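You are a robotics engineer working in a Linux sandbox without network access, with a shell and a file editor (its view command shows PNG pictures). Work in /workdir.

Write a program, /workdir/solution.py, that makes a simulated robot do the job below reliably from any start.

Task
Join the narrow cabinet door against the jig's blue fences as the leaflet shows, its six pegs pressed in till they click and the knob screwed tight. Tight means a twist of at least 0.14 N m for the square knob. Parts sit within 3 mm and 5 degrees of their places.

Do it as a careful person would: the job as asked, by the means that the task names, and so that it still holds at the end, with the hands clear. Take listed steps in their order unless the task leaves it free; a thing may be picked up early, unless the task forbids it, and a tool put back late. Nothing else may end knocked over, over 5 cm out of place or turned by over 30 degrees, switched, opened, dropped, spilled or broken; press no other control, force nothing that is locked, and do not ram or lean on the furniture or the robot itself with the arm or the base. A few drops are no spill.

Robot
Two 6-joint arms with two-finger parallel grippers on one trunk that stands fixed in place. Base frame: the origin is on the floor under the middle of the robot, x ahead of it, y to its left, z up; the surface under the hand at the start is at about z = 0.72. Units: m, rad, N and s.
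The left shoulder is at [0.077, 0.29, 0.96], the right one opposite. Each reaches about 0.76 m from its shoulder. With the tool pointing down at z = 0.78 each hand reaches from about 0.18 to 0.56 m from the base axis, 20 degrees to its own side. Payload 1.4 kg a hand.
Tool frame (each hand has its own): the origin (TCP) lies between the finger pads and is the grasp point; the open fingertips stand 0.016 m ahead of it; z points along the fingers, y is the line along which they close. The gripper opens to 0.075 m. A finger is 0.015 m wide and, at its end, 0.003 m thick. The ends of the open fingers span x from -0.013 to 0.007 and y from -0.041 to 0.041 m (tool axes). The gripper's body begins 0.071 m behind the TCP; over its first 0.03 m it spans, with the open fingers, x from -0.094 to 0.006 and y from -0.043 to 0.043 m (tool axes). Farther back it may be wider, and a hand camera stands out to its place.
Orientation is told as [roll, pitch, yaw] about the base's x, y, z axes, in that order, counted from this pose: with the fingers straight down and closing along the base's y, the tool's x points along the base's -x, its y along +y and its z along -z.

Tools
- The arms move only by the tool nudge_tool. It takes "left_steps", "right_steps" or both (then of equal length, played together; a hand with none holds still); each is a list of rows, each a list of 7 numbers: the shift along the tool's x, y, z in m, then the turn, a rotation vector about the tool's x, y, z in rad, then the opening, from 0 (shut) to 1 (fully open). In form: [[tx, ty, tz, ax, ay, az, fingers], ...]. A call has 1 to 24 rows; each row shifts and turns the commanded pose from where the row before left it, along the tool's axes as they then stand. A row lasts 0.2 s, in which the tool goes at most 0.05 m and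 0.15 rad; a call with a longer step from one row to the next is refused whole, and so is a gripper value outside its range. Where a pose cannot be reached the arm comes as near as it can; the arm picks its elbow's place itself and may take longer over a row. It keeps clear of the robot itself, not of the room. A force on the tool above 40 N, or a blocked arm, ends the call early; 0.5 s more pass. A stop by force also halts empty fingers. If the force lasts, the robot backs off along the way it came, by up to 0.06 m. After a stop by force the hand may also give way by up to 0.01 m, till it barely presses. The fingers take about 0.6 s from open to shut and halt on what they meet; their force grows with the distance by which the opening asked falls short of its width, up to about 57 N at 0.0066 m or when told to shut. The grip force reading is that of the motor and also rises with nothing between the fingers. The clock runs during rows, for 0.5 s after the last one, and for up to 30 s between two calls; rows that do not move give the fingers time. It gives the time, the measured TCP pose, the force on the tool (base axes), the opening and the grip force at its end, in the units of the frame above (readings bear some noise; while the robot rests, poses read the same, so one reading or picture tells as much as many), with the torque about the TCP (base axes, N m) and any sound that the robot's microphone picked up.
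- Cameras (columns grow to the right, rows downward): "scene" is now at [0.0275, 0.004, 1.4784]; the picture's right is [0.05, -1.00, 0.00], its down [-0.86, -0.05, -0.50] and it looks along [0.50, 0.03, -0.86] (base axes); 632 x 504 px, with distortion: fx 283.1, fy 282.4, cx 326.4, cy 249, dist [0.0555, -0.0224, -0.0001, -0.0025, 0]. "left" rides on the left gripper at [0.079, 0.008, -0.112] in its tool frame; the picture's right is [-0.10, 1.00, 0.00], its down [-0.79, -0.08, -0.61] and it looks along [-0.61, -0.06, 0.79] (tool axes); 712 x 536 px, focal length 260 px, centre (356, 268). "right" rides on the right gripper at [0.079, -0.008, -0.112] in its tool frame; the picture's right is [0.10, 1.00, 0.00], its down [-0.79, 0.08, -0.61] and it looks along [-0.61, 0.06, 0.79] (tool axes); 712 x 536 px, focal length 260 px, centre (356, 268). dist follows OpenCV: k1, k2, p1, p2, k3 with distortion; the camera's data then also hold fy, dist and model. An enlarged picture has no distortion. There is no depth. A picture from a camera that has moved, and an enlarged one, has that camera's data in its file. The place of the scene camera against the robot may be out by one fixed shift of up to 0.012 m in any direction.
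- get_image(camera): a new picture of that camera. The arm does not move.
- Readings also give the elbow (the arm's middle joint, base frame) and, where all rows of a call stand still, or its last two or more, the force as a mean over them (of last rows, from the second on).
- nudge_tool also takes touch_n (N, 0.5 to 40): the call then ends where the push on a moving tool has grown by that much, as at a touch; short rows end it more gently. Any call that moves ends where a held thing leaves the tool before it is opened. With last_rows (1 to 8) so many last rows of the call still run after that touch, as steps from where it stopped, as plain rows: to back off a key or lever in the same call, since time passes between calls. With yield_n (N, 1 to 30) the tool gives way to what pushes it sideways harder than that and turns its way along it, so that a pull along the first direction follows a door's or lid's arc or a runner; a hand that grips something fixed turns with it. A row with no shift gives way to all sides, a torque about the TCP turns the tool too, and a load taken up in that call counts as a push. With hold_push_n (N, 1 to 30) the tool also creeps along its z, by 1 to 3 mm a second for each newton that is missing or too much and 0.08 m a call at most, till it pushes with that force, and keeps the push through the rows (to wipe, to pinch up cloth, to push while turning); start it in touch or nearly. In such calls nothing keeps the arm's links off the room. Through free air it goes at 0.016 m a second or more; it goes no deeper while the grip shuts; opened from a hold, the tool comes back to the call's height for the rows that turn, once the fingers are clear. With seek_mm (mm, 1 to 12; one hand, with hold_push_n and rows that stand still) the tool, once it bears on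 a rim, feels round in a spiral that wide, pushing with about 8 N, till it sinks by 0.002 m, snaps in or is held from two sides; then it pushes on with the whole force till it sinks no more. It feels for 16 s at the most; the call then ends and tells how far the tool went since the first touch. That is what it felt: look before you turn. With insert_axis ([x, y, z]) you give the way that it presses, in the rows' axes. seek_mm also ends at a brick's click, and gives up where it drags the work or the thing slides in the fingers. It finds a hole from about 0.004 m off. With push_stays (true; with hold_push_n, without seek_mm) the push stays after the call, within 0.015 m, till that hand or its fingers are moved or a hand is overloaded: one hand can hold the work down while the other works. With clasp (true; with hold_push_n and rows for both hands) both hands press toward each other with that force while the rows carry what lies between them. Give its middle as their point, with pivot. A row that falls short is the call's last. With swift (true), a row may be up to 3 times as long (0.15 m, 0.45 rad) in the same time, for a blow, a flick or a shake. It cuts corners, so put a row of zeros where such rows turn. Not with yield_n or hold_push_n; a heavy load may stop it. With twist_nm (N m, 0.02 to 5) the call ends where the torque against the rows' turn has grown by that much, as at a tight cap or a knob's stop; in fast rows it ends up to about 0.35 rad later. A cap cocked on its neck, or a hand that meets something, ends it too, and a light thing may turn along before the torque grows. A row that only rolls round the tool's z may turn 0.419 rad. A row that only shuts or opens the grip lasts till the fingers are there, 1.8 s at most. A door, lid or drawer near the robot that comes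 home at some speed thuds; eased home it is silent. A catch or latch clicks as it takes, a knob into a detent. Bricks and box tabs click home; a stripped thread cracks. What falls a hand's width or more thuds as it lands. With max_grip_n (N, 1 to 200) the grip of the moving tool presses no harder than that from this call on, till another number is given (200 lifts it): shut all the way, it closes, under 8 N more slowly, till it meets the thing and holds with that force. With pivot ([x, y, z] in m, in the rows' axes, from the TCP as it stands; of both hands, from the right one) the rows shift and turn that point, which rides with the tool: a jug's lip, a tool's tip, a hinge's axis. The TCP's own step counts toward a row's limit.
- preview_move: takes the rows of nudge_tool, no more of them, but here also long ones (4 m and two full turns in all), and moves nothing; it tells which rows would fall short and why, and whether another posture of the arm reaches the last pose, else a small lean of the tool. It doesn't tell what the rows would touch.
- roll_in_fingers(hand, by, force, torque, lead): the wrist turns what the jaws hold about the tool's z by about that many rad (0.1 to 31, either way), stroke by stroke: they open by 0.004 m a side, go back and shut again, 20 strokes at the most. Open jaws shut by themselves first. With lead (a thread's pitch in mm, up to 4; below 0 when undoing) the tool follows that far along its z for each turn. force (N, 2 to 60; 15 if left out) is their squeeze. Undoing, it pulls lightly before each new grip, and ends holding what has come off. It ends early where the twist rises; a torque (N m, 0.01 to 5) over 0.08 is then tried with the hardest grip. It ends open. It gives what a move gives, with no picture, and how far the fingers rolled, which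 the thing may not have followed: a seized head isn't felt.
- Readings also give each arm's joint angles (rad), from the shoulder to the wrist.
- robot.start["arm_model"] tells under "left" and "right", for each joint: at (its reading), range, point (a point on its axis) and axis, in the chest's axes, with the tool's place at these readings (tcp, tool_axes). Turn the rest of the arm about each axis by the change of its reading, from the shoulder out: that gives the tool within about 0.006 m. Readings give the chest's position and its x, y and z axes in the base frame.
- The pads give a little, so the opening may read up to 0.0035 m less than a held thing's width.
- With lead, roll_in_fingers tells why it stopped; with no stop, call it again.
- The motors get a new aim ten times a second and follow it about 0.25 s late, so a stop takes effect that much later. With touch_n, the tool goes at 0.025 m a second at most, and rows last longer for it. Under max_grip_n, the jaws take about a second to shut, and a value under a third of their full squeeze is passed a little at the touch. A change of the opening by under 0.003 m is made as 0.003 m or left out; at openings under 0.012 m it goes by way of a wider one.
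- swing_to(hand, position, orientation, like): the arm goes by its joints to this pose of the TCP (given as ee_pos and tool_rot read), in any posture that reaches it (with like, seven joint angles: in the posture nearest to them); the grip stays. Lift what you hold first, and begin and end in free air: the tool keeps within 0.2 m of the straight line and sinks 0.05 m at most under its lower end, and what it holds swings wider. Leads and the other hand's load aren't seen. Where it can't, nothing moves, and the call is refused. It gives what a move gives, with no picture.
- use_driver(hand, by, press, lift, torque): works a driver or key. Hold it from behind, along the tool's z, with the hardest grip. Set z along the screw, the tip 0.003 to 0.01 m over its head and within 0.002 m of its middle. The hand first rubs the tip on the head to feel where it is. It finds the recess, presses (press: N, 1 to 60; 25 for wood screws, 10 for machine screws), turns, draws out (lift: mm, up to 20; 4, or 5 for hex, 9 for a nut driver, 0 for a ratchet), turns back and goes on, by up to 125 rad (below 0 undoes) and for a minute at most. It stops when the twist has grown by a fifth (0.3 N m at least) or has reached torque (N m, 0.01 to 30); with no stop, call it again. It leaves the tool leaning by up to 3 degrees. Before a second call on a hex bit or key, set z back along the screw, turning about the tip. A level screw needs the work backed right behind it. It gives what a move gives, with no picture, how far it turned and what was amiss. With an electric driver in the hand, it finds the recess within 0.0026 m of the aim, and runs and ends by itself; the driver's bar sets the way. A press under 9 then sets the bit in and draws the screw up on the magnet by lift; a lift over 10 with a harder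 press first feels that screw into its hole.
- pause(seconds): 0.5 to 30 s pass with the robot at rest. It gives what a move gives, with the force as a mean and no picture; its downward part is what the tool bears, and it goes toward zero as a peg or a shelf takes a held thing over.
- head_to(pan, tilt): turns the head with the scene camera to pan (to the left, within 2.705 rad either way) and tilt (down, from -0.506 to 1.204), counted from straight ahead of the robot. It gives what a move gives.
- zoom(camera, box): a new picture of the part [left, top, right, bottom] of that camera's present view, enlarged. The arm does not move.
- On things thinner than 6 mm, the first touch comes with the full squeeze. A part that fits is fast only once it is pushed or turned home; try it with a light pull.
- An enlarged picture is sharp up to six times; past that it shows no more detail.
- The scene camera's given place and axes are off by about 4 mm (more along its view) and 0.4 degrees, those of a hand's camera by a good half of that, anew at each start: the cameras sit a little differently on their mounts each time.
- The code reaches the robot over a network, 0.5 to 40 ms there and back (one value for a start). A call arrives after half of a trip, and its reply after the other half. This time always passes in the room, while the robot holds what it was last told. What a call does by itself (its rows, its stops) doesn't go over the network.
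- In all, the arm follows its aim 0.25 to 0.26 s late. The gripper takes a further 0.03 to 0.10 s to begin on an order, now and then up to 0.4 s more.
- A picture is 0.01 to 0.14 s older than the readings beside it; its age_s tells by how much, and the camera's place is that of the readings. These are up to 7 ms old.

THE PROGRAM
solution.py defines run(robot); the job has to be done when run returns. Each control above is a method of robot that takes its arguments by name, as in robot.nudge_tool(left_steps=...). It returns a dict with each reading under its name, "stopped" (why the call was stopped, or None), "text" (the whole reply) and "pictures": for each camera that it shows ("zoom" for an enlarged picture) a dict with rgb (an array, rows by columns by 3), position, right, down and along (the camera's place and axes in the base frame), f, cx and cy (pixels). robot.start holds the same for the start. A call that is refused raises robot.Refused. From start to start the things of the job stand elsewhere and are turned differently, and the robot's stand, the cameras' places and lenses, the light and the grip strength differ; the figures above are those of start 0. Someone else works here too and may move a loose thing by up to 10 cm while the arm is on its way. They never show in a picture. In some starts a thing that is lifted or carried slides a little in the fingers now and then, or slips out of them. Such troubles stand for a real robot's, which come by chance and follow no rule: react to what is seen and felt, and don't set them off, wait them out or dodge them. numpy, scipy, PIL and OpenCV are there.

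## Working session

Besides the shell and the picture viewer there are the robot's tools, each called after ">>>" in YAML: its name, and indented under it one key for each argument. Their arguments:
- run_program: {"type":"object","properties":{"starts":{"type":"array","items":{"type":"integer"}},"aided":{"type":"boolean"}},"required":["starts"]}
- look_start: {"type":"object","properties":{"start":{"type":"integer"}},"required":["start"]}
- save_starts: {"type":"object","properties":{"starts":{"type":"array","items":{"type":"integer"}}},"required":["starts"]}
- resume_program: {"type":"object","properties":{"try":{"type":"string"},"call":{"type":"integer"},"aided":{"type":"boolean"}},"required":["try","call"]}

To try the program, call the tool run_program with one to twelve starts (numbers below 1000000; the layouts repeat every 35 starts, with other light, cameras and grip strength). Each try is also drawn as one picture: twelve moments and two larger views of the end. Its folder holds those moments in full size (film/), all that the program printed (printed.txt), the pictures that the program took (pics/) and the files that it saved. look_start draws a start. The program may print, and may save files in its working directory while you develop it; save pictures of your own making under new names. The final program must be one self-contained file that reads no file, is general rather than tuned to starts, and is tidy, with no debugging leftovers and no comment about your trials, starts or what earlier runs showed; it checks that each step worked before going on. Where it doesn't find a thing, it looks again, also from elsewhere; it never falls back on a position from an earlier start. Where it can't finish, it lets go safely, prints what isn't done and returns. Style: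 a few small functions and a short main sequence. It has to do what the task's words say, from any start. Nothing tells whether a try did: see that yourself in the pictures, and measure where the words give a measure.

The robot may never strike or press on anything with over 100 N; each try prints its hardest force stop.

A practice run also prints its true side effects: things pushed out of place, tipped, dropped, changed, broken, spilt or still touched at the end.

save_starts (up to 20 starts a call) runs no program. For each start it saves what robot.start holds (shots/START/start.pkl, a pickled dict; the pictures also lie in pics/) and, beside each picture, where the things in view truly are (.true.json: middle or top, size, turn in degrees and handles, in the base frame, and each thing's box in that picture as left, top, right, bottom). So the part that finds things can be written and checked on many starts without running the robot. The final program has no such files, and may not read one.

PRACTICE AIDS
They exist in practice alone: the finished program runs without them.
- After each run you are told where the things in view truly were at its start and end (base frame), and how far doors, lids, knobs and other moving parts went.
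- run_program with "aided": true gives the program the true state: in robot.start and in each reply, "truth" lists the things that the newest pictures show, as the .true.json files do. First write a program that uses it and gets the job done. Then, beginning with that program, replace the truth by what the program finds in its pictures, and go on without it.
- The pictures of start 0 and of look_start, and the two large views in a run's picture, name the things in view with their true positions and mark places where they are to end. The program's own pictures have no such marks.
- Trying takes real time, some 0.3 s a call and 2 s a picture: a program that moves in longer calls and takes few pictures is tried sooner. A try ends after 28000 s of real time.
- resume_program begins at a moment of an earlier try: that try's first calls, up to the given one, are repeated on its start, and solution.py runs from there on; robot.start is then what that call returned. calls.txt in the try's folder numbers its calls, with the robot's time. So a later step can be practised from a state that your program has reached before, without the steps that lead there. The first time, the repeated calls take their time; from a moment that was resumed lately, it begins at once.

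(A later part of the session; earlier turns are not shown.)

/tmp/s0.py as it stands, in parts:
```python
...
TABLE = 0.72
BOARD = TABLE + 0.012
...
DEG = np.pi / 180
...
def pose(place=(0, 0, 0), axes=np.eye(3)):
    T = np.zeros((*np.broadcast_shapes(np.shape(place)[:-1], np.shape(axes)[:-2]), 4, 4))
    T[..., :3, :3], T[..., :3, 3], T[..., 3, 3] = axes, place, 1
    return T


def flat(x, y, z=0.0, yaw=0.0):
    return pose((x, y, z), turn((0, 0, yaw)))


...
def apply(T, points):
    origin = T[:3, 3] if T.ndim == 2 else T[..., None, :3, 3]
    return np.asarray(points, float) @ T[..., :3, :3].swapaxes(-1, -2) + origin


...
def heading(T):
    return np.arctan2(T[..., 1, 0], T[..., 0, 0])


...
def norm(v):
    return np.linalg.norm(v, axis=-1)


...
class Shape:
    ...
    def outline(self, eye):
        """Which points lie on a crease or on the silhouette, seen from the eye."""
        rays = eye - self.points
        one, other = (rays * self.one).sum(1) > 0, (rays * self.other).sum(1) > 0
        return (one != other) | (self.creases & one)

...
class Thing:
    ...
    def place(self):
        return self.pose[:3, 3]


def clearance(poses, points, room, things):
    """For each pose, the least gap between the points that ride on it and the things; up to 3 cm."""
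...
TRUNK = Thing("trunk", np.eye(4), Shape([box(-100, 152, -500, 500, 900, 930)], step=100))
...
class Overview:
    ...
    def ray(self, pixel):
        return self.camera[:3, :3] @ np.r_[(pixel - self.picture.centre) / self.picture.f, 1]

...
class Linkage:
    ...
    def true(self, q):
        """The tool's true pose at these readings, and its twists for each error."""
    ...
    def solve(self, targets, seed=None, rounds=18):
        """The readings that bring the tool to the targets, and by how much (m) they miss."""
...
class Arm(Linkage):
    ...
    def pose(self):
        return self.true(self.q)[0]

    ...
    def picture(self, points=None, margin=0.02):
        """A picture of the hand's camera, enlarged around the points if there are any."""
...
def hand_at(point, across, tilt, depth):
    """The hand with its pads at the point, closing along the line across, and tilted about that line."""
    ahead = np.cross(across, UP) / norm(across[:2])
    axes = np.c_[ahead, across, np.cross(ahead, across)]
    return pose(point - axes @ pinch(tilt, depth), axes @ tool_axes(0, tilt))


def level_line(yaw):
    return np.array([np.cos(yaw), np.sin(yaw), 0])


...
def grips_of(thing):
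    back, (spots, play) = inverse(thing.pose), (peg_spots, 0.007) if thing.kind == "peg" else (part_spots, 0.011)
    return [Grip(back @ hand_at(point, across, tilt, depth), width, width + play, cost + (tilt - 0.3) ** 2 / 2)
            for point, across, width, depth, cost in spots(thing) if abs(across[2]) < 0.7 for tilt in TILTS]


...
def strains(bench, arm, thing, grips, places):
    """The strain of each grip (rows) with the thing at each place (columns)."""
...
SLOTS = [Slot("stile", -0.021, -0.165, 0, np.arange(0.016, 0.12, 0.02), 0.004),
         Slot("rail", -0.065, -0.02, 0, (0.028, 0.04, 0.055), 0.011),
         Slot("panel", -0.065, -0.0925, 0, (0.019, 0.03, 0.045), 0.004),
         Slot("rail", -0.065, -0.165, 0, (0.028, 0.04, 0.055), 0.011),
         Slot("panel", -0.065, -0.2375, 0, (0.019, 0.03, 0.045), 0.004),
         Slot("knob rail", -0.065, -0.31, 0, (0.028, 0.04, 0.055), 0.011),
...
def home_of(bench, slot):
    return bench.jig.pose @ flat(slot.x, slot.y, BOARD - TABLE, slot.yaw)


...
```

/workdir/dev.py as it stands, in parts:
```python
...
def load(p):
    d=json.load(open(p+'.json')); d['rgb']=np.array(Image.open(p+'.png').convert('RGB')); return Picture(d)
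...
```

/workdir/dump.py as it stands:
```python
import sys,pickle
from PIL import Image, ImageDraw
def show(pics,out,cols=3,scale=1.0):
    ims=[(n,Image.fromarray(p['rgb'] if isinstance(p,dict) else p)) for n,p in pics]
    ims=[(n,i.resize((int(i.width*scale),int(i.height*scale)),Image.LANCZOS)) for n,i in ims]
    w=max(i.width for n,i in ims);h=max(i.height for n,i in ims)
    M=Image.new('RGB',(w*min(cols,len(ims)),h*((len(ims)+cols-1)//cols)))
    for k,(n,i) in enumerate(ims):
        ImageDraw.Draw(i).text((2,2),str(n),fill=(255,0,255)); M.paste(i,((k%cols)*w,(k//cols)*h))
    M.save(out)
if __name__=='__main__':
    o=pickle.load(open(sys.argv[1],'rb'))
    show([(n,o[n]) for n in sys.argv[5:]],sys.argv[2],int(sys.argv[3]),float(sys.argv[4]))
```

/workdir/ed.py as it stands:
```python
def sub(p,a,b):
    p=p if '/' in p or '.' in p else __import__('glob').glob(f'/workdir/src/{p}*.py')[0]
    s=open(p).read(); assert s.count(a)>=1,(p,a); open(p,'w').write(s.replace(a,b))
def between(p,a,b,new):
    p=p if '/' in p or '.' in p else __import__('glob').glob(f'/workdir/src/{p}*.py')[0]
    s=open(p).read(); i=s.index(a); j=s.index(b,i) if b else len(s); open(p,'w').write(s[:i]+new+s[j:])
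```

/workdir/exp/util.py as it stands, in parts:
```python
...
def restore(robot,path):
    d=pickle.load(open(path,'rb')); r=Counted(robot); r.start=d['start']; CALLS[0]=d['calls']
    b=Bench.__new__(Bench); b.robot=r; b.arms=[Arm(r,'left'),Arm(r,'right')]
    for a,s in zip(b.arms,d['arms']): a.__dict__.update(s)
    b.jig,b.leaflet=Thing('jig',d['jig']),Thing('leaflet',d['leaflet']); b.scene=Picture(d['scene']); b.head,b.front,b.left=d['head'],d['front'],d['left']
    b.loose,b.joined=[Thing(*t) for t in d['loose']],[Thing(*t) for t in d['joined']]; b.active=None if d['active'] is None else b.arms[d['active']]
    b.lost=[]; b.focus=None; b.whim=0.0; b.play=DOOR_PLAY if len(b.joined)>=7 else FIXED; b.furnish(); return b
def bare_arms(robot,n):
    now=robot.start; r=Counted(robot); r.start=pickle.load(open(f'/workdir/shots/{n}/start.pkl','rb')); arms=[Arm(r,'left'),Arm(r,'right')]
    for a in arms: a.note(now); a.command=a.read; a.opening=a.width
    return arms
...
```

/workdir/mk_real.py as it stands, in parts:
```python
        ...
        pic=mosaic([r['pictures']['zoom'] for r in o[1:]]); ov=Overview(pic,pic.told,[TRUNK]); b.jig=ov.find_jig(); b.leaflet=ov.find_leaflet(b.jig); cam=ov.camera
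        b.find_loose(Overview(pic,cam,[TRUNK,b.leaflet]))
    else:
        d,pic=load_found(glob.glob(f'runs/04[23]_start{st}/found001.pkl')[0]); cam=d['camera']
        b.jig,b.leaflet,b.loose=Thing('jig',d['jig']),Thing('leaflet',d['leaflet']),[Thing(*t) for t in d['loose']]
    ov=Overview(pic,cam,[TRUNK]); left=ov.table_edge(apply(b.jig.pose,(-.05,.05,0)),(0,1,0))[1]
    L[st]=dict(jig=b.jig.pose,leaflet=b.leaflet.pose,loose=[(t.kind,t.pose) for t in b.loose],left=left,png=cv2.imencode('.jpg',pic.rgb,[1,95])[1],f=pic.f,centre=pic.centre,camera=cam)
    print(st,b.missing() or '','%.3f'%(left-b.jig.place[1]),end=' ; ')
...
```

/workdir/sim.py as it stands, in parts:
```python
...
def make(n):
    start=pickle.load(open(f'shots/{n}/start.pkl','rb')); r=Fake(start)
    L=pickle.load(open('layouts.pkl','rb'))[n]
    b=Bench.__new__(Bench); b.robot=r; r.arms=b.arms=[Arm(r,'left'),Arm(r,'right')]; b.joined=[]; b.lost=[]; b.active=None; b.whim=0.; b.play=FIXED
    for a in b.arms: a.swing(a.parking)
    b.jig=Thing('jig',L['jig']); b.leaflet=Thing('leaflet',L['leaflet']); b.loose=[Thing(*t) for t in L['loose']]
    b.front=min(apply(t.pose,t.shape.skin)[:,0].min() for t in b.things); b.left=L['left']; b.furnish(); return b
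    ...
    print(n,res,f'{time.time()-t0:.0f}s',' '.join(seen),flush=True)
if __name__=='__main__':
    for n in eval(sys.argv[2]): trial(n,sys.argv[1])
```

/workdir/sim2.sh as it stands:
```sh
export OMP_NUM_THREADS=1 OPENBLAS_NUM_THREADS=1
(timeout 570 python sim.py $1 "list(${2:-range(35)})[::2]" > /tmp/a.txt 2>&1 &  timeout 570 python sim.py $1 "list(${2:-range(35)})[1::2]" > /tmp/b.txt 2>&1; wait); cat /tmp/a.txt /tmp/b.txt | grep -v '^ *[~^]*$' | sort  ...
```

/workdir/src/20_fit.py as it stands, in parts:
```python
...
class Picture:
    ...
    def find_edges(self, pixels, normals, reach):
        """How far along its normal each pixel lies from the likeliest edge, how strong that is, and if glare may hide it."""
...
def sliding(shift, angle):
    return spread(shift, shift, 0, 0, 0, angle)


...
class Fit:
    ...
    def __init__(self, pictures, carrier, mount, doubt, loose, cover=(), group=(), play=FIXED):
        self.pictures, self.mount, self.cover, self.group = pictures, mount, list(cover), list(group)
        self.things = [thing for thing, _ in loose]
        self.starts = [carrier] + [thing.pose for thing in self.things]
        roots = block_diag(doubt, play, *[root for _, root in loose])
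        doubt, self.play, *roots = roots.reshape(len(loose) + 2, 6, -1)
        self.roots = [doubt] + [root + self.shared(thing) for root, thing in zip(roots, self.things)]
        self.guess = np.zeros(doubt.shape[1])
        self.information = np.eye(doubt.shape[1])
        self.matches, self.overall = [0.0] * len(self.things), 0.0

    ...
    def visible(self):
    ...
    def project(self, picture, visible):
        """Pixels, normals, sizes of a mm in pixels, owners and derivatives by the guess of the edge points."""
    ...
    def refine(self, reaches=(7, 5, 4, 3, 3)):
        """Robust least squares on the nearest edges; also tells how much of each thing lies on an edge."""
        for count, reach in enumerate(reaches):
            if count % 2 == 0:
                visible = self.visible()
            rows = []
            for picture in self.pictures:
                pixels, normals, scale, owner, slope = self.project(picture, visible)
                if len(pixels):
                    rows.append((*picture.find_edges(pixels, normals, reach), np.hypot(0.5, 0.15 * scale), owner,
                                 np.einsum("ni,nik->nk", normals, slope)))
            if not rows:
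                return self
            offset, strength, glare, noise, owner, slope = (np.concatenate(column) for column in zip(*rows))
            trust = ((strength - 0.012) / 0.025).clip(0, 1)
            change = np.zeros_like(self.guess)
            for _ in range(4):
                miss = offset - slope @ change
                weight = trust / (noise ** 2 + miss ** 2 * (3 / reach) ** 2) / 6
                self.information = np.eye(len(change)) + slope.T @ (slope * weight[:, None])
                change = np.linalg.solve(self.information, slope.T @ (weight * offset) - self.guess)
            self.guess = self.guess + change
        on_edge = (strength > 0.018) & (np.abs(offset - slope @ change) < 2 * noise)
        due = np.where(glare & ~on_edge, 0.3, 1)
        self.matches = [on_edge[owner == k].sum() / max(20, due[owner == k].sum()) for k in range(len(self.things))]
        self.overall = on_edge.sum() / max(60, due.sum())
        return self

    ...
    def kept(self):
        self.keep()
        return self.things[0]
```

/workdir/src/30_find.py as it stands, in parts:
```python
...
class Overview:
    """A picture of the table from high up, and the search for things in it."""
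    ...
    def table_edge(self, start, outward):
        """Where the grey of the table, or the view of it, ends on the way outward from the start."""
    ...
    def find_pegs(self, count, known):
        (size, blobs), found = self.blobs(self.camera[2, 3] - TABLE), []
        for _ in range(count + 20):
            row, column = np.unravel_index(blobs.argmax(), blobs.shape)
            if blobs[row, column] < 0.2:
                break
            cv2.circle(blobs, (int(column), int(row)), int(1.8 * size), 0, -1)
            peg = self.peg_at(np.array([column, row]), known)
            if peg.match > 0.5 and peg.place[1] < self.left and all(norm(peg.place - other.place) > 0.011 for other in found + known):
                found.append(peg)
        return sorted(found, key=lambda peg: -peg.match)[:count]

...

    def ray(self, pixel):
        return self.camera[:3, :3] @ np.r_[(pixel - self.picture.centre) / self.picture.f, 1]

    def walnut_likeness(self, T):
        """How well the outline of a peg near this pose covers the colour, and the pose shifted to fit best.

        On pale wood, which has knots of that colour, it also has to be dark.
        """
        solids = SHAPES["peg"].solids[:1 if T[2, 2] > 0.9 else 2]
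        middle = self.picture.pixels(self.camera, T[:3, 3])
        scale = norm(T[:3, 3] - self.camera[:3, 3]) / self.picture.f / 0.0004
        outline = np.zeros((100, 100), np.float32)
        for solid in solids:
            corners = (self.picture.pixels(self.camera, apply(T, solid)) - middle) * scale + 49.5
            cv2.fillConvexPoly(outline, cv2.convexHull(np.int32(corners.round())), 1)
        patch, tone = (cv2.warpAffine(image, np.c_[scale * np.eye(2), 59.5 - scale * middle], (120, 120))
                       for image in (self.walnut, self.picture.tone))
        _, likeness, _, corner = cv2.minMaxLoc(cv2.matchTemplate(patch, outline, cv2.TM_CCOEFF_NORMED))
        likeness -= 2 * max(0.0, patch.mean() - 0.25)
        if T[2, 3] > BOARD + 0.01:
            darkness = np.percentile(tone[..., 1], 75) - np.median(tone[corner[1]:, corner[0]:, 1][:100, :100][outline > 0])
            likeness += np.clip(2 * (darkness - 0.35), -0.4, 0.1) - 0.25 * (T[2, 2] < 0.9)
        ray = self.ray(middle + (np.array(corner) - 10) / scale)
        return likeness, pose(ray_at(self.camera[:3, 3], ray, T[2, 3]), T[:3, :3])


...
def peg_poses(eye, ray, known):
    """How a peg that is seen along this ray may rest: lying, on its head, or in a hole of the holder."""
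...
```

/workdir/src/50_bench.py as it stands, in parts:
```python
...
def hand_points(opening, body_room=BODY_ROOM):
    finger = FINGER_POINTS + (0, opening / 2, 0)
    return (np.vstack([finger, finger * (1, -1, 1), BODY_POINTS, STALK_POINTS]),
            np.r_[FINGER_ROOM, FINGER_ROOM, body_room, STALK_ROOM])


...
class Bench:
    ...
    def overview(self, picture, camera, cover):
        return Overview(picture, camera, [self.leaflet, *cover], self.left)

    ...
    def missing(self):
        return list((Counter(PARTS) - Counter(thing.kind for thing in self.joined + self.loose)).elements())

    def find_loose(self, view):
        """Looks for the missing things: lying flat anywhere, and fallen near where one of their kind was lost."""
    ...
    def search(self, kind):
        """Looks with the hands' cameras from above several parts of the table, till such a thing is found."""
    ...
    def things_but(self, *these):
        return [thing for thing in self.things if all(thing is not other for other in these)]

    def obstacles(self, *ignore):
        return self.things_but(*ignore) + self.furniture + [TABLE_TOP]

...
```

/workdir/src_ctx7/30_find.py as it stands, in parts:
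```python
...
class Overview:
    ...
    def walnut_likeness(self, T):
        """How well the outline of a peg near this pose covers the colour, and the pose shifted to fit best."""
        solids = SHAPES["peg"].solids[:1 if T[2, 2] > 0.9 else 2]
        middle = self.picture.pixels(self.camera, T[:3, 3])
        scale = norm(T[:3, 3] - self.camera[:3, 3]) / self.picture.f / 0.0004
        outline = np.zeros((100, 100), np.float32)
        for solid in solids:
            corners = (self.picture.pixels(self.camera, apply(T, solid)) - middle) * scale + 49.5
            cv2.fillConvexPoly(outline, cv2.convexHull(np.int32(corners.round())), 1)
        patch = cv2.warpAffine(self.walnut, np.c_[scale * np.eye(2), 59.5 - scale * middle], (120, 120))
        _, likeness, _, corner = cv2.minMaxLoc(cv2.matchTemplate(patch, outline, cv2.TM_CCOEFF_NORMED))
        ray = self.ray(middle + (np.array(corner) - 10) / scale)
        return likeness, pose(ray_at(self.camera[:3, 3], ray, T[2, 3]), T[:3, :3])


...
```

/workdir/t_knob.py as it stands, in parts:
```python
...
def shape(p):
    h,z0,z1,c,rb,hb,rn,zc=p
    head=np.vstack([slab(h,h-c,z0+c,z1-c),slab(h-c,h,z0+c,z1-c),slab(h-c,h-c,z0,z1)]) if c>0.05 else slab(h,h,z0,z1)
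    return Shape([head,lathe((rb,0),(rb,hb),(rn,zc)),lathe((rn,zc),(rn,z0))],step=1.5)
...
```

View /tmp/m.png

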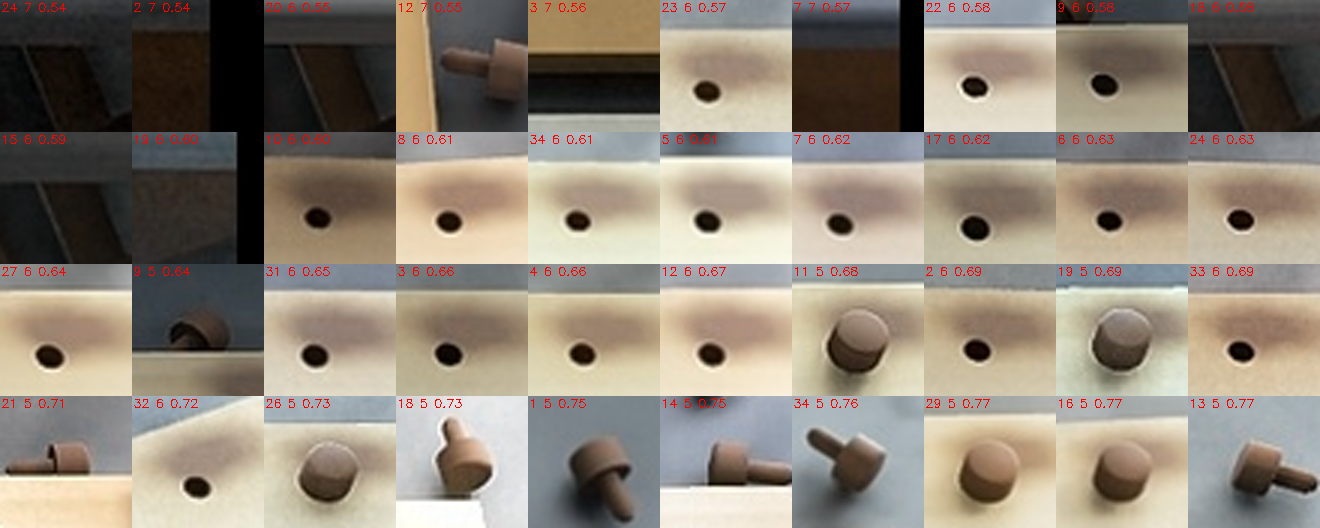

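```bash
cd /workdir; cat > /tmp/e.py <<'EOF'
exec(open('ed.py').read())
between('30','        if T[2, 3] > BOARD + 0.01:\n            darkness','        ray = self.ray(middle','        likeness -= 0.25 * (T[2, 3] > BOARD + 0.01 and T[2, 2] < 0.9)\n')
sub('30','''        patch, tone = (cv2.warpAffine(image, np.c_[scale * np.eye(2), 59.5 - scale * middle], (120, 120))
                       for image in (self.walnut, self.picture.tone))
''','''        patch = cv2.warpAffine(self.walnut, np.c_[scale * np.eye(2), 59.5 - scale * middle], (120, 120))
''')
sub('30','''        """How well the outline of a peg near this pose covers the colour, and the pose shifted to fit best.

        On pale wood, which has knots of that colour, it also has to be dark.
        """
''','''        """How well the outline of a peg near this pose covers the colour, and the pose shifted to fit best."""
''')
EOF
python /tmp/e.py; cat ed.py
cat > t_v4.py <<'EOF'
from dev import *
L=pickle.load(open('layouts.pkl','rb')); R=[]
def peg_at(self, pixel, known):
    options = map(self.walnut_likeness, peg_poses(self.camera[:3, 3], self.ray(pixel), known)); pegs = []
    for likeness, T in sorted(options, key=lambda pair: -pair[0])[:3]:
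        fit=self.fit("peg", T, sliding(0.001, 0.1), more_cover=known).refine((4, 3, 2)); p=fit.kept(); p.l=likeness; p.e=p.match; p.match=.6*likeness+.4*p.e
        px,nr,*_=fit.project(self.picture,fit.visible())
        if len(px):
            off,s,_=self.picture.find_edges(px,nr,2); p.s=np.percentile(s,[25,50,75])
        else: p.s=np.zeros(3)
        pegs.append(p)
    return max(pegs, key=lambda peg: peg.match)
Overview.peg_at=peg_at
for st in range(35):
    d=L[st]; T=d['camera']; pic=Picture(dict(rgb=cv2.imdecode(d['png'],1),f=d['f'],cx=d['centre'][0],cy=d['centre'][1],position=T[:3,3],right=T[:3,0],down=T[:3,1],along=T[:3,2]))
    ov=Overview(pic,T,[TRUNK,Thing('leaflet',d['leaflet'])],d['left']); known=[Thing('jig',d['jig'])]+[Thing(*t) for t in d['loose'] if t[0]!='peg']
    for i,t in enumerate(ov.find_pegs(9,known)): R.append((i<6,t.place[2]>BOARD+.005,st,i,t.match,t.l,t.e,*t.s))
R=np.array(R,float)
for tr in (1,0):
  for hi in (1,0):
    r=R[(R[:,0]==tr)&(R[:,1]==hi)]; print('true' if tr else 'false','high' if hi else 'low',len(r))
    if len(r): print(np.percentile(r[:,4:],[0,5,50,95,100],axis=0).round(3).tolist())
r=R[R[:,0]==1]; print(r[np.argsort(r[:,4])[:8],1:].round(3).tolist())
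EOF
time python t_v4.py
```

```text
def sub(p,a,b):
    p=p if '/' in p or '.' in p else __import__('glob').glob(f'/workdir/src/{p}*.py')[0]
    s=open(p).read(); assert s.count(a)>=1,(p,a); open(p,'w').write(s.replace(a,b))
def between(p,a,b,new):
    p=p if '/' in p or '.' in p else __import__('glob').glob(f'/workdir/src/{p}*.py')[0]
    s=open(p).read(); i=s.index(a); j=s.index(b,i) if b else len(s); open(p,'w').write(s[:i]+new+s[j:])
true high 43
[[0.621, 0.776, 0.375, 0.067, 0.129, 0.248], [0.67, 0.79, 0.433, 0.073, 0.149, 0.264], [0.825, 0.864, 0.809, 0.21, 0.247, 0.405], [0.88, 0.92, 0.849, 0.257, 0.29, 0.508], [0.888, 0.922, 0.865, 0.265, 0.293, 0.539]]
true low 167
[[0.637, 0.631, 0.534, 0.028, 0.068, 0.096], [0.792, 0.88, 0.628, 0.053, 0.107, 0.186], [0.859, 0.924, 0.755, 0.108, 0.222, 0.332], [0.92, 0.949, 0.909, 0.186, 0.314, 0.447], [0.939, 0.959, 0.963, 0.227, 0.438, 0.603]]
false high 20
[[0.522, 0.588, 0.25, 0.0, 0.037, 0.073], [0.536, 0.711, 0.26, 0.0, 0.045, 0.073], [0.58, 0.762, 0.323, 0.0, 0.058, 0.083], [0.642, 0.791, 0.437, 0.012, 0.073, 0.097], [0.694, 0.794, 0.543, 0.022, 0.074, 0.098]]
false low 17
[[0.501, 0.548, 0.2, 0.0, 0.014, 0.032], [0.515, 0.56, 0.24, 0.006, 0.014, 0.033], [0.544, 0.613, 0.432, 0.015, 0.029, 0.084], [0.588, 0.766, 0.54, 0.03, 0.079, 0.157], [0.597, 0.788, 0.556, 0.043, 0.095, 0.157]]
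[[1.0, 11.0, 5.0, 0.621, 0.786, 0.375, 0.08, 0.197, 0.278], [1.0, 19.0, 5.0, 0.631, 0.797, 0.383, 0.081, 0.181, 0.3], [0.0, 9.0, 5.0, 0.637, 0.631, 0.645, 0.042, 0.092, 0.191], [1.0, 26.0, 5.0, 0.665, 0.821, 0.432, 0.067, 0.129, 0.248], [0.0, 21.0, 5.0, 0.707, 0.728, 0.676, 0.056, 0.128, 0.235], [1.0, 29.0, 5.0, 0.711, 0.892, 0.44, 0.07, 0.135, 0.262], [1.0, 16.0, 5.0, 0.713, 0.878, 0.467, 0.072, 0.166, 0.297], [1.0, 1.0, 5.0, 0.721, 0.818, 0.575, 0.09, 0.147, 0.255]]
real	0m42.734s
user	0m42.691s
sys	0m0.204s
```

```bash
cd /workdir; sed -i 's/more_cover=known).refine((4, 3, 2)); p=/more_cover=known).search(150).refine((3, 3, 2)); p=/; s/sliding(0.001, 0.1)/sliding(0.0015, 0.1)/' t_v4.py; echo "r=R[R[:,0]==0]; print(r[np.argsort(-r[:,4])[:6],1:].round(3).tolist())" >> t_v4.py; time python t_v4.py
```

```text
true high 43
[[0.716, 0.776, 0.596, 0.064, 0.17, 0.267], [0.748, 0.79, 0.637, 0.081, 0.192, 0.308], [0.836, 0.864, 0.814, 0.211, 0.254, 0.412], [0.887, 0.92, 0.85, 0.256, 0.29, 0.503], [0.888, 0.922, 0.881, 0.265, 0.296, 0.541]]
true low 167
[[0.643, 0.641, 0.537, 0.033, 0.069, 0.105], [0.781, 0.877, 0.623, 0.053, 0.107, 0.175], [0.854, 0.924, 0.75, 0.111, 0.221, 0.332], [0.918, 0.949, 0.905, 0.187, 0.318, 0.455], [0.947, 0.959, 0.966, 0.228, 0.439, 0.598]]
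false high 20
[[0.54, 0.561, 0.224, 0.0, 0.031, 0.076], [0.545, 0.587, 0.249, 0.0, 0.047, 0.077], [0.617, 0.762, 0.433, 0.004, 0.065, 0.085], [0.663, 0.791, 0.546, 0.04, 0.079, 0.144], [0.711, 0.794, 0.587, 0.049, 0.082, 0.157]]
false low 18
[[0.505, 0.553, 0.212, 0.006, 0.013, 0.021], [0.511, 0.556, 0.293, 0.008, 0.014, 0.025], [0.537, 0.622, 0.442, 0.015, 0.032, 0.071], [0.617, 0.789, 0.595, 0.03, 0.08, 0.162], [0.636, 0.801, 0.643, 0.036, 0.089, 0.203]]
[[0.0, 9.0, 5.0, 0.643, 0.641, 0.645, 0.04, 0.072, 0.146], [0.0, 21.0, 5.0, 0.703, 0.728, 0.667, 0.06, 0.125, 0.21], [1.0, 19.0, 5.0, 0.716, 0.797, 0.596, 0.096, 0.191, 0.346], [1.0, 11.0, 5.0, 0.73, 0.786, 0.646, 0.074, 0.26, 0.305], [0.0, 18.0, 5.0, 0.747, 0.835, 0.615, 0.129, 0.291, 0.461], [1.0, 26.0, 5.0, 0.747, 0.821, 0.636, 0.08, 0.17, 0.333], [0.0, 1.0, 5.0, 0.753, 0.887, 0.552, 0.052, 0.2, 0.273], [0.0, 34.0, 5.0, 0.753, 0.876, 0.568, 0.072, 0.305, 0.4]]
[[1.0, 32.0, 6.0, 0.711, 0.794, 0.587, 0.049, 0.067, 0.115], [1.0, 2.0, 6.0, 0.661, 0.768, 0.5, 0.003, 0.073, 0.089], [1.0, 33.0, 6.0, 0.658, 0.778, 0.477, 0.008, 0.073, 0.097], [1.0, 12.0, 6.0, 0.65, 0.791, 0.438, 0.0, 0.066, 0.081], [1.0, 31.0, 6.0, 0.637, 0.768, 0.44, 0.004, 0.068, 0.157], [0.0, 18.0, 6.0, 0.636, 0.713, 0.521, 0.022, 0.035, 0.078]]
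real	1m5.945s
user	1m3.975s
sys	0m1.132s
```

```bash
cd /workdir; cat > /tmp/e.py <<'EOF'
exec(open('ed.py').read())
between('30','    def peg_at(self','    def ray(self','''    def peg_at(self, pixel, known):
        """The peg that best explains the colour and the edges around this pixel; a knot in the wood has no sharp outline."""
        options = map(self.walnut_likeness, peg_poses(self.camera[:3, 3], self.ray(pixel), known))
        pegs = []
        for likeness, T in sorted(options, key=lambda pair: -pair[0])[:3]:
            fit = self.fit("peg", T, sliding(0.0015, 0.1), more_cover=known).search(150).refine((3, 3, 2))
            pegs.append(fit.kept())
            pegs[-1].match = 0.6 * likeness + 0.4 * fit.matches[0] - 0.2 * (T[2, 3] > BOARD + 0.01 and fit.contrast < 0.11)
        return max(pegs, key=lambda peg: peg.match)

''')
sub('30','peg.match > 0.5 and','peg.match > 0.64 and')
sub('20','self.matches, self.overall = [0.0] * len(self.things), 0.0','self.matches, self.overall, self.contrast = [0.0] * len(self.things), 0.0, 0.0')
sub('20','        self.overall = on_edge.sum() / max(60, due.sum())\n','        self.overall, self.contrast = on_edge.sum() / max(60, due.sum()), np.median(strength)\n')
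sub('mk_real.py',"""        b.jig,b.leaflet,b.loose=Thing('jig',d['jig']),Thing('leaflet',d['leaflet']),[Thing(*t) for t in d['loose']]
    ov=Overview(pic,cam,[TRUNK]); left=ov.table_edge(apply(b.jig.pose,(-.05,.05,0)),(0,1,0))[1]
""","""        b.jig,b.leaflet=Thing('jig',d['jig']),Thing('leaflet',d['leaflet'])
    ov=Overview(pic,cam,[TRUNK]); left=b.left=ov.table_edge(apply(b.jig.pose,(-.05,.05,0)),(0,1,0))[1]
    b.find_loose(b.overview(pic,cam,[TRUNK]))
    print(b.missing() or '',end='')
    if st==11: b.loose.append(Thing('stile',flat(.19,.03,TABLE,np.pi)))
""")
sub('mk_real.py',"        b.find_loose(Overview(pic,cam,[TRUNK,b.leaflet]))\n","")
EOF
python /tmp/e.py; time python mk_real.py; python - <<'EOF'
import json,glob
for t in json.load(open(glob.glob('/workdir/shots/11/pics/*right.true.json')[0])) if 0 else []: print(t)
EOF
```

```text
0  0.232 ; 1  0.232 ; 2  0.232 ; 3  0.232 ; 4  0.232 ; 5  0.232 ; 6  0.232 ; 7  0.232 ; 8  0.232 ; 9  0.232 ; 10  0.232 ; ['stile']11  0.235 ; 12  0.232 ; 13  0.234 ; 14  0.232 ; 15  0.232 ; 16  0.232 ; 17  0.232 ; 18  0.232 ; 19  0.232 ; 20  0.232 ; 21  0.232 ; 22  0.234 ; 23  0.232 ; 24  0.232 ; 25  0.232 ; 26  0.234 ; 27  0.232 ; 28  0.234 ; 29  0.232 ; 30  0.234 ; 31  0.234 ; 32  0.232 ; 33  0.234 ; 34  0.232 ; 
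real	2m18.495s
user	2m19.370s
sys	0m2.766s
```

```bash
cd /workdir; W=260 bash sim2.sh p | grep -v ' ok ' ; echo; cat /tmp/a.txt /tmp/b.txt | grep ' ok ' | sort -n | cut -c1-150 | head -8
```

```text
3 FAIL the peg can't be taken 30s | R20 >20 | R50 >-40 R20 | R30 L-33 >57 L20 | R30 L50 >-40 L20 | R40 L50 >-40 L20 | TROUBLE(draw_out<fetch<fit_in<set_peg: the peg can't be taken)
6 FAIL the peg can't be taken 28s | R50 >-40 R30 | R50 >-40 R20 | R20 L-33 >57 L30 | R30 L50 >-40 L20 | R20 L-28 >62 L20 | TROUBLE(draw_out<fetch<fit_in<set_peg: the peg can't be taken)
10 FAIL the peg can't be taken 18s | R20 >20 | R-28 >62 R20 | L54 >-36 L20 | R30 L50 >-40 L20 | R50 L50 >-40 L20 | TROUBLE(draw_out<fetch<fit_in<set_peg: the peg can't be taken)
11 FAIL there is no free way 160s | R20 >20 | R20 >20 | R10 R-33 >57 L20 | R-20 L54 >-36 L20 | R20 L50 >-40 L20 | L0 L0 L0 L0 L0 L0 TROUBLE(fetch<fit_in<set_peg: the peg could not be brought into reach) L0 L0 L0 L0 L0 L0 L0 L0 L0 L0 L0 L0 L0 L0 L0 L0 L0 L0 L0 
13 FAIL the peg can't be taken 32s | R40 >40 | R45 >45 R20 | L50 >-40 L40 | R20 L-28 >62 L30 | R30 L-28 >62 L30 | TROUBLE(draw_out<fetch<fit_in<set_peg: the peg can't be taken)
15 FAIL the peg can't be taken 20s | R40 >40 | R50 >-40 R20 | L54 >-36 L30 | R20 L-28 >62 L20 | R40 L-28 >62 L20 | TROUBLE(draw_out<fetch<fit_in<set_peg: the peg can't be taken)
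16 FAIL the peg could not be brought into reach 139s | R20 >20 | R20 >20 | R40 >40 | L50 >-40 L20 | R20 L50 >-40 L20 | R20 R20 R20 R20 R20 R20 TROUBLE(fetch<fit_in<set_peg: the peg could not be brought into reach) R20 R20 R20 R20 R20 R20 L45 L30 R30 R50 L20 L3
18 FAIL the peg can't be taken 15s | R-28 >62 R40 | R50 >-40 R20 | R-28 >62 L30 | R30 L-28 >62 L20 | R45 L-28 >62 L20 | TROUBLE(draw_out<fetch<fit_in<set_peg: the peg can't be taken)
26 FAIL the peg can't be taken 24s | R30 >30 | R50 >-40 R20 | R20 L-33 >57 L40 | R20 L-28 >62 L30 | R40 L-28 >62 L30 | TROUBLE(draw_out<fetch<fit_in<set_peg: the peg can't be taken)
34 FAIL the peg can't be taken 22s | R50 >-40 R30 | R-28 >62 R20 | R20 L-33 >57 L30 | R10 L50 >-40 L20 | R40 L-28 >62 L20 | TROUBLE(draw_out<fetch<fit_in<set_peg: the peg can't be taken)

0 ok 19s | R40 >40 | R30 >30 | R50 >50 L30 | R20 L-28 >62 L20 | R40 L-28 >62 L30 | R40 L50 >-40 L20
1 ok 20s | R30 >30 | R30 >30 | L54 >-36 L20 | R-28 >62 L20 | R20 L50 >-40 L20 | R20 L50 >-40 L20
2 ok 23s | R20 >20 | R20 >20 | R30 >30 | R40 L50 >-40 L20 | R40 L50 >-40 L20 | R40 L50 >-40 L20
4 ok 34s | R54 >-36 R30 | L20 R50 >-40 R20 | R20 L-33 >57 L20 | R30 L50 >-40 L20 | R40 L50 >-40 L20 | R40 L50 >-40 L20
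5 ok 24s | R20 >20 | R20 >20 | R50 >-40 L20 | R20 L50 >-40 L20 | R10 L50 >-40 L20 | R30 L50 >-40 L20
7 ok 22s | R50 >-40 R20 | R-28 >62 R20 | R50 >-40 R20 | R30 R50 >-40 R20 | R40 L-28 >62 L20 | R0 R-28 >62 L20
8 ok 22s | R30 >30 | R20 >20 | R20 L-33 >57 L20 | R50 >-40 L20 | R30 L50 >-40 L20 | R45 L50 >-40 L20
9 ok 24s | R20 >20 | R50 >-40 R20 | R-33 >57 R30 | R20 L-28 >62 R20 | R45 L50 >-40 L20 | R30 L50 >-40 L20
```

```bash
cd /workdir; cat > t_pg.py <<'EOF'
import sys; args=sys.argv[1:]; sys.argv=sys.argv[:1]
exec(open('sim.py').read().replace("__name__=='__main__'","False"))
ims=[]
for n in eval(args[0]):
    b=make(n)
    for slot in SLOTS:
        p=next(t for t in b.loose if t.kind==slot.kind); b.loose.remove(p); b.joined.append(p); p.pose=home_of(b,slot)
    for p in [t for t in b.loose if t.kind=='peg']:
        g=grips_of(p); c=np.min([strains(b,a,p,g,p.pose[None])[:,0]+[x.cost for x in g] for a in b.arms])
        if c>22 or p.pose[2,2]<-.7:
            gaps={t.kind:round(1000*clearance(p.pose[None],p.shape.skin,0.,[t])[0],1) for t in b.things_but(p)+b.furniture}
            print(n,'%.0f'%c,p.place.round(3),'r%.3f'%min(norm((p.place-a.pivots[0])[:2]) for a in b.arms),'up%.0f'%p.pose[2,2],{k:float(v) for k,v in gaps.items() if v<30})
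            im=np.full((200,200,3),255,np.uint8); f=lambda q:np.c_[100-(q[:,1]-p.place[1])*1200,100-(q[:,0]-p.place[0])*1200].astype(np.int32)
            for t in b.furniture+b.things:
                for s in t.shape.solids: cv2.polylines(im,[cv2.convexHull(f(apply(t.pose,s)))],True,(0,0,200) if t is p else (0,150,0) if t.kind=='leaflet' else (0,0,0))
            d=(p.place-b.arms[1].pivots[0]); d=d/norm(d[:2]); cv2.arrowedLine(im,(170,190),(int(170-25*d[1]),int(190-25*d[0])),(255,0,0))
            cv2.putText(im,f'{n} c{c:.0f}',(5,15),0,.5,(0,0,0)); im[:,-1]=0; im[-1]=0; ims.append(im)
while len(ims)%7: ims.append(ims[0]*0)
cv2.imwrite('/tmp/m.png',np.vstack([np.hstack(ims[i:i+7]) for i in range(0,len(ims),7)]))
EOF
python t_pg.py "range(35)"
```

```text
3 inf [ 0.45 -0.15  0.73] r0.418 up0 {'jig': 20.0, 'holder': 3.2}
6 inf [ 0.49 -0.13  0.73] r0.466 up0 {'jig': -0.6, 'stile': 19.4, 'knob rail': 23.4, 'holder': 26.1}
10 inf [ 0.71 -0.2   0.73] r0.663 up0 {}
11 6 [ 0.3  -0.11  0.72] r0.307 up-1 {'jig': 3.7}
13 inf [ 0.65 -0.23  0.72] r0.594 up-1 {'holder': 0.9}
14 24 [ 0.53 -0.1   0.73] r0.513 up0 {'holder': 6.3, 'peg': 15.0}
15 inf [ 0.62 -0.09  0.73] r0.603 up0 {'jig': 4.1, 'knob rail': 26.2, 'holder': 19.1}
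16 2 [ 0.4  -0.11  0.72] r0.384 up-1 {'jig': 6.3}
18 inf [ 0.74 -0.1   0.73] r0.710 up0 {}
26 inf [ 0.51 -0.18  0.73] r0.465 up0 {'jig': 1.1, 'stile': 21.1, 'knob rail': 22.6, 'holder': 22.9}
34 inf [ 0.73 -0.19  0.73] r0.683 up0 {}
```

View /tmp/m.png

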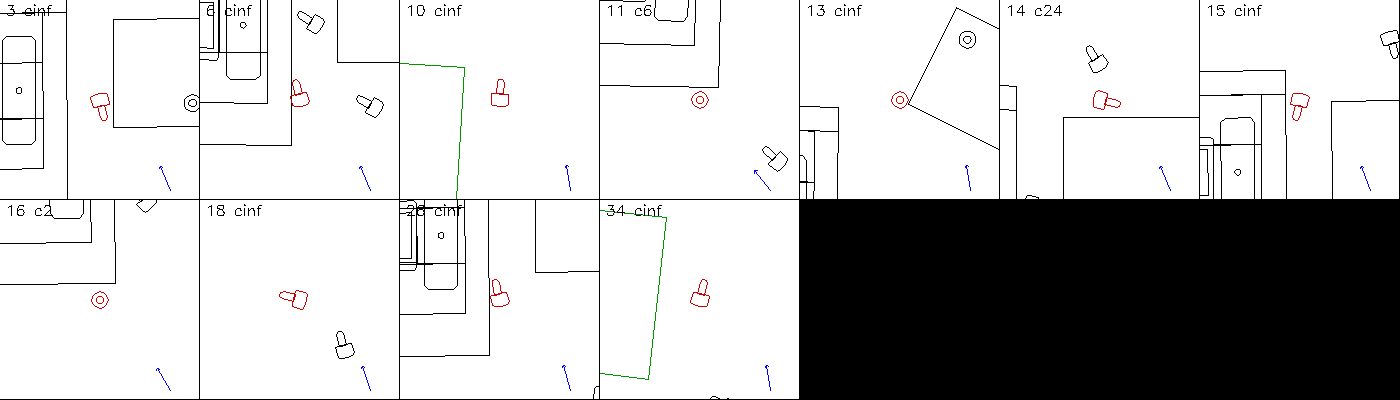

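```bash
cd /workdir; cat > t_pg2.py <<'EOF'
import sys; args=sys.argv[1:]; sys.argv=sys.argv[:1]
exec(open('sim.py').read().replace("__name__=='__main__'","False"))
for n in (10,34,18):
    b=make(n); p=max((t for t in b.loose if t.kind=='peg'),key=lambda t:norm(t.place-b.arms[1].pivots[0])); a=b.arms[1]
    if n==10: print(a.limits, a.pivots)
    print(n,p.place,'axis yaw',np.arctan2(p.pose[1,2],p.pose[0,2])/DEG,'leaflet',b.leaflet.place,heading(b.leaflet.pose)/DEG)
    for yaw in (-15,0,15,30,45,60):
        s=''
        for tilt in (40,45,50,54):
            T=hand_at(p.place,level_line((yaw+90)*DEG),tilt*DEG,.0056)[None]; q,m=a.solve(T)
            g={t.kind:clearance(T,*hand_points(.025),[t])[0] for t in b.obstacles(p)}; g.pop('table'); k=min(g,key=g.get)
            s+=f' | t{tilt} miss{m[0]*1000:.0f} e{q[0,2]:.2f} {k[:4]} {g[k]*1000:.0f}'
        print(yaw,s,q[0])
EOF
python t_pg2.py
```

```text
[[-2.55 -1.51  0.36 -1.51  0.06 -2.03]
 [ 2.99  2.03  3.02  1.51  3.08  2.03]] [[ 0.06 -0.3   0.92]
 [ 0.08 -0.3   0.96]
 [ 0.18 -0.27  1.2 ]
 [ 0.42 -0.21  1.18]
 [ 0.46 -0.2   1.11]
 [ 0.42 -0.21  1.07]]
10 [ 0.73 -0.29  0.73] axis yaw 90.90466550528454 leaflet [0.62 0.05 0.72] -2.9870971660265146
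-15  | t40 miss8 e0.36 hold 19 | t45 miss0 e0.53 hold 13 | t50 miss0 e0.82 hold 11 | t54 miss0 e0.96 hold 10 [ 0.07  1.32  0.96 -0.05  1.84  0.2 ]
0  | t40 miss5 e0.36 hold 19 | t45 miss0 e0.65 hold 9 | t50 miss0 e0.89 hold 7 | t54 miss0 e1.02 hold 6 [ 0.02  1.29  1.02 -0.11  1.59  0.01]
15  | t40 miss7 e0.36 hold 23 | t45 miss0 e0.56 hold 24 | t50 miss0 e0.84 hold 24 | t54 miss0 e0.97 hold 25 [-0.03  1.31  0.97 -0.06  1.33 -0.18]
30  | t40 miss14 e0.36 jig 30 | t45 miss5 e0.36 jig 30 | t50 miss0 e0.58 jig 30 | t54 miss0 e0.77 jig 30 [-0.08  1.4   0.77  0.13  1.09 -0.39]
45  | t40 miss25 e0.36 jig 30 | t45 miss18 e0.36 jig 30 | t50 miss11 e0.36 jig 30 | t54 miss6 e0.36 jig 30 [-0.12  1.59  0.36  0.45  0.89 -0.62]
60  | t40 miss39 e0.36 jig 30 | t45 miss34 e0.36 jig 30 | t50 miss30 e0.36 jig 30 | t54 miss26 e0.36 jig 30 [-0.14  1.59  0.36  0.51  0.77 -0.84]
34 [ 0.73 -0.19  0.73] axis yaw 166.38027023691976 leaflet [0.69 0.06 0.72] -6.0747438124205635
-15  | t40 miss18 e0.36 leaf -10 | t45 miss9 e0.36 leaf -3 | t50 miss0 e0.38 leaf -7 | t54 miss0 e0.68 leaf -11 [0.24 1.45 0.68 0.14 1.97 0.31]
0  | t40 miss13 e0.36 leaf -5 | t45 miss3 e0.36 leaf -6 | t50 miss0 e0.69 leaf -8 | t54 miss0 e0.86 hold -17 [ 0.19  1.36  0.86 -0.02  1.72  0.11]
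15  | t40 miss13 e0.36 leaf -7 | t45 miss2 e0.36 leaf -8 | t50 miss0 e0.71 hold -6 | t54 miss0 e0.87 hold -17 [ 0.14  1.36  0.87 -0.03  1.47 -0.07]
30  | t40 miss17 e0.36 leaf -11 | t45 miss7 e0.36 leaf -5 | t50 miss0 e0.50 hold -6 | t54 miss0 e0.73 hold -17 [ 0.08  1.42  0.73  0.09  1.22 -0.27]
45  | t40 miss26 e0.36 leaf -5 | t45 miss18 e0.36 leaf 1 | t50 miss10 e0.36 hold 4 | t54 miss4 e0.36 hold 4 [ 0.04  1.59  0.36  0.37  1.   -0.49]
60  | t40 miss38 e0.36 leaf -0 | t45 miss32 e0.36 leaf 6 | t50 miss26 e0.36 leaf 13 | t54 miss22 e0.36 leaf 21 [ 0.02  1.6   0.36  0.41  0.84 -0.69]
18 [ 0.74 -0.1   0.73] axis yaw -104.9763959696199 leaflet [0.73 0.21 0.72] -0.5942613694643228
-15  | t40 miss38 e0.36 jig 12 | t45 miss30 e0.36 jig 8 | t50 miss22 e0.36 jig -0 | t54 miss16 e0.36 jig -11 [0.38 1.61 0.36 0.25 2.05 0.38]
0  | t40 miss31 e0.36 jig 14 | t45 miss22 e0.36 hold 6 | t50 miss12 e0.36 hold -6 | t54 miss5 e0.36 hold -9 [0.34 1.61 0.36 0.23 1.84 0.2 ]
15  | t40 miss29 e0.36 hold 19 | t45 miss18 e0.36 hold 6 | t50 miss8 e0.36 hold -6 | t54 miss1 e0.36 hold -17 [0.29 1.61 0.36 0.23 1.59 0.02]
30  | t40 miss31 e0.36 hold 19 | t45 miss21 e0.36 hold 6 | t50 miss11 e0.36 hold -6 | t54 miss4 e0.36 hold -17 [ 0.24  1.61  0.36  0.23  1.35 -0.17]
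45  | t40 miss37 e0.36 hold 19 | t45 miss28 e0.36 hold 6 | t50 miss20 e0.36 hold -1 | t54 miss14 e0.36 hold -1 [ 0.2   1.61  0.36  0.24  1.13 -0.35]
60  | t40 miss47 e0.36 peg 26 | t45 miss40 e0.36 peg 14 | t50 miss34 e0.36 peg 4 | t54 miss29 e0.36 peg 1 [ 0.17  1.62  0.36  0.27  0.95 -0.54]
```

```bash
cd /workdir; grep -n "tool_axes(" src/*.py | grep -v "def tool" | cut -c1-150 | head -20; grep -n "lean" src/*.py | cut -c1-120
```

```text
src/40_arm.py:121:        self.parking = pose((0.15, 0.55 * self.sign, 1.02), tool_axes(0.9 * self.sign, 0))
src/50_bench.py:115:        stations = [(arm, pose((x, y * arm.sign, 0.95), tool_axes(yaw * arm.sign, tilt * DEG)))
src/50_bench.py:255:            targets = np.array([pose(middle + offset, tool_axes(ahead + yaw, (tilt + more) * DEG)) for more in range(0, 31, 5)])
src/60_carry.py:14:    axes = tool_axes(0, tilt)
src/60_carry.py:26:    return pose(point - axes @ pinch(tilt, depth), axes @ tool_axes(0, tilt))
src/60_carry.py:191:    spots = hand_points(0.0)[0][:2 * len(FINGER_POINTS)] @ tool_axes(yaw, tilt).T
src/60_carry.py:192:    return pose(point - spots[spots[:, 2] < spots[:, 2].min() + 0.0003].mean(0), tool_axes(yaw, tilt))
src/70_frame.py:32:    axes = tool_axes(0, tilt)
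src/00_head.py:93:def tool_axes(yaw, tilt, lean=0.0):
src/00_head.py:94:    """Fingers down, then pointed ahead by tilt (the camera sinks), leant sideways and turned to yaw."
src/00_head.py:95:    return turn((0, 0, yaw)) @ turn((lean, 0, 0)) @ turn((0, -tilt, 0)) @ FINGERS_DOWN
src/30_find.py:269:    """The ways in which a part may lean on something, or the knob may topple."""
src/30_find.py:271:        return [turn(yaw * DEG * UP) @ turn((0, lean * DEG, 0)) for lean in (0, 73, 180) for yaw in r
src/30_find.py:273:    leans = [turn((a / size[1], b / size[0], 0)) for a, b in itertools.product(np.arange(-2, 3) * 0.0
src/30_find.py:274:    return [turn(yaw * UP) @ lean for lean in leans for yaw in np.arange(0, np.pi, 0.004 / SHAPES[kin
src/80_pegs.py:52:    for guess, lean in ((0.001, 0.01), (0.005, 0.05), (0.008, 0.08)):
src/80_pegs.py:54:        root = spread(0.0004 + 0.012 * lean, 0.0004 + 0.012 * lean, 0.0025, lean, lean, 0)
```

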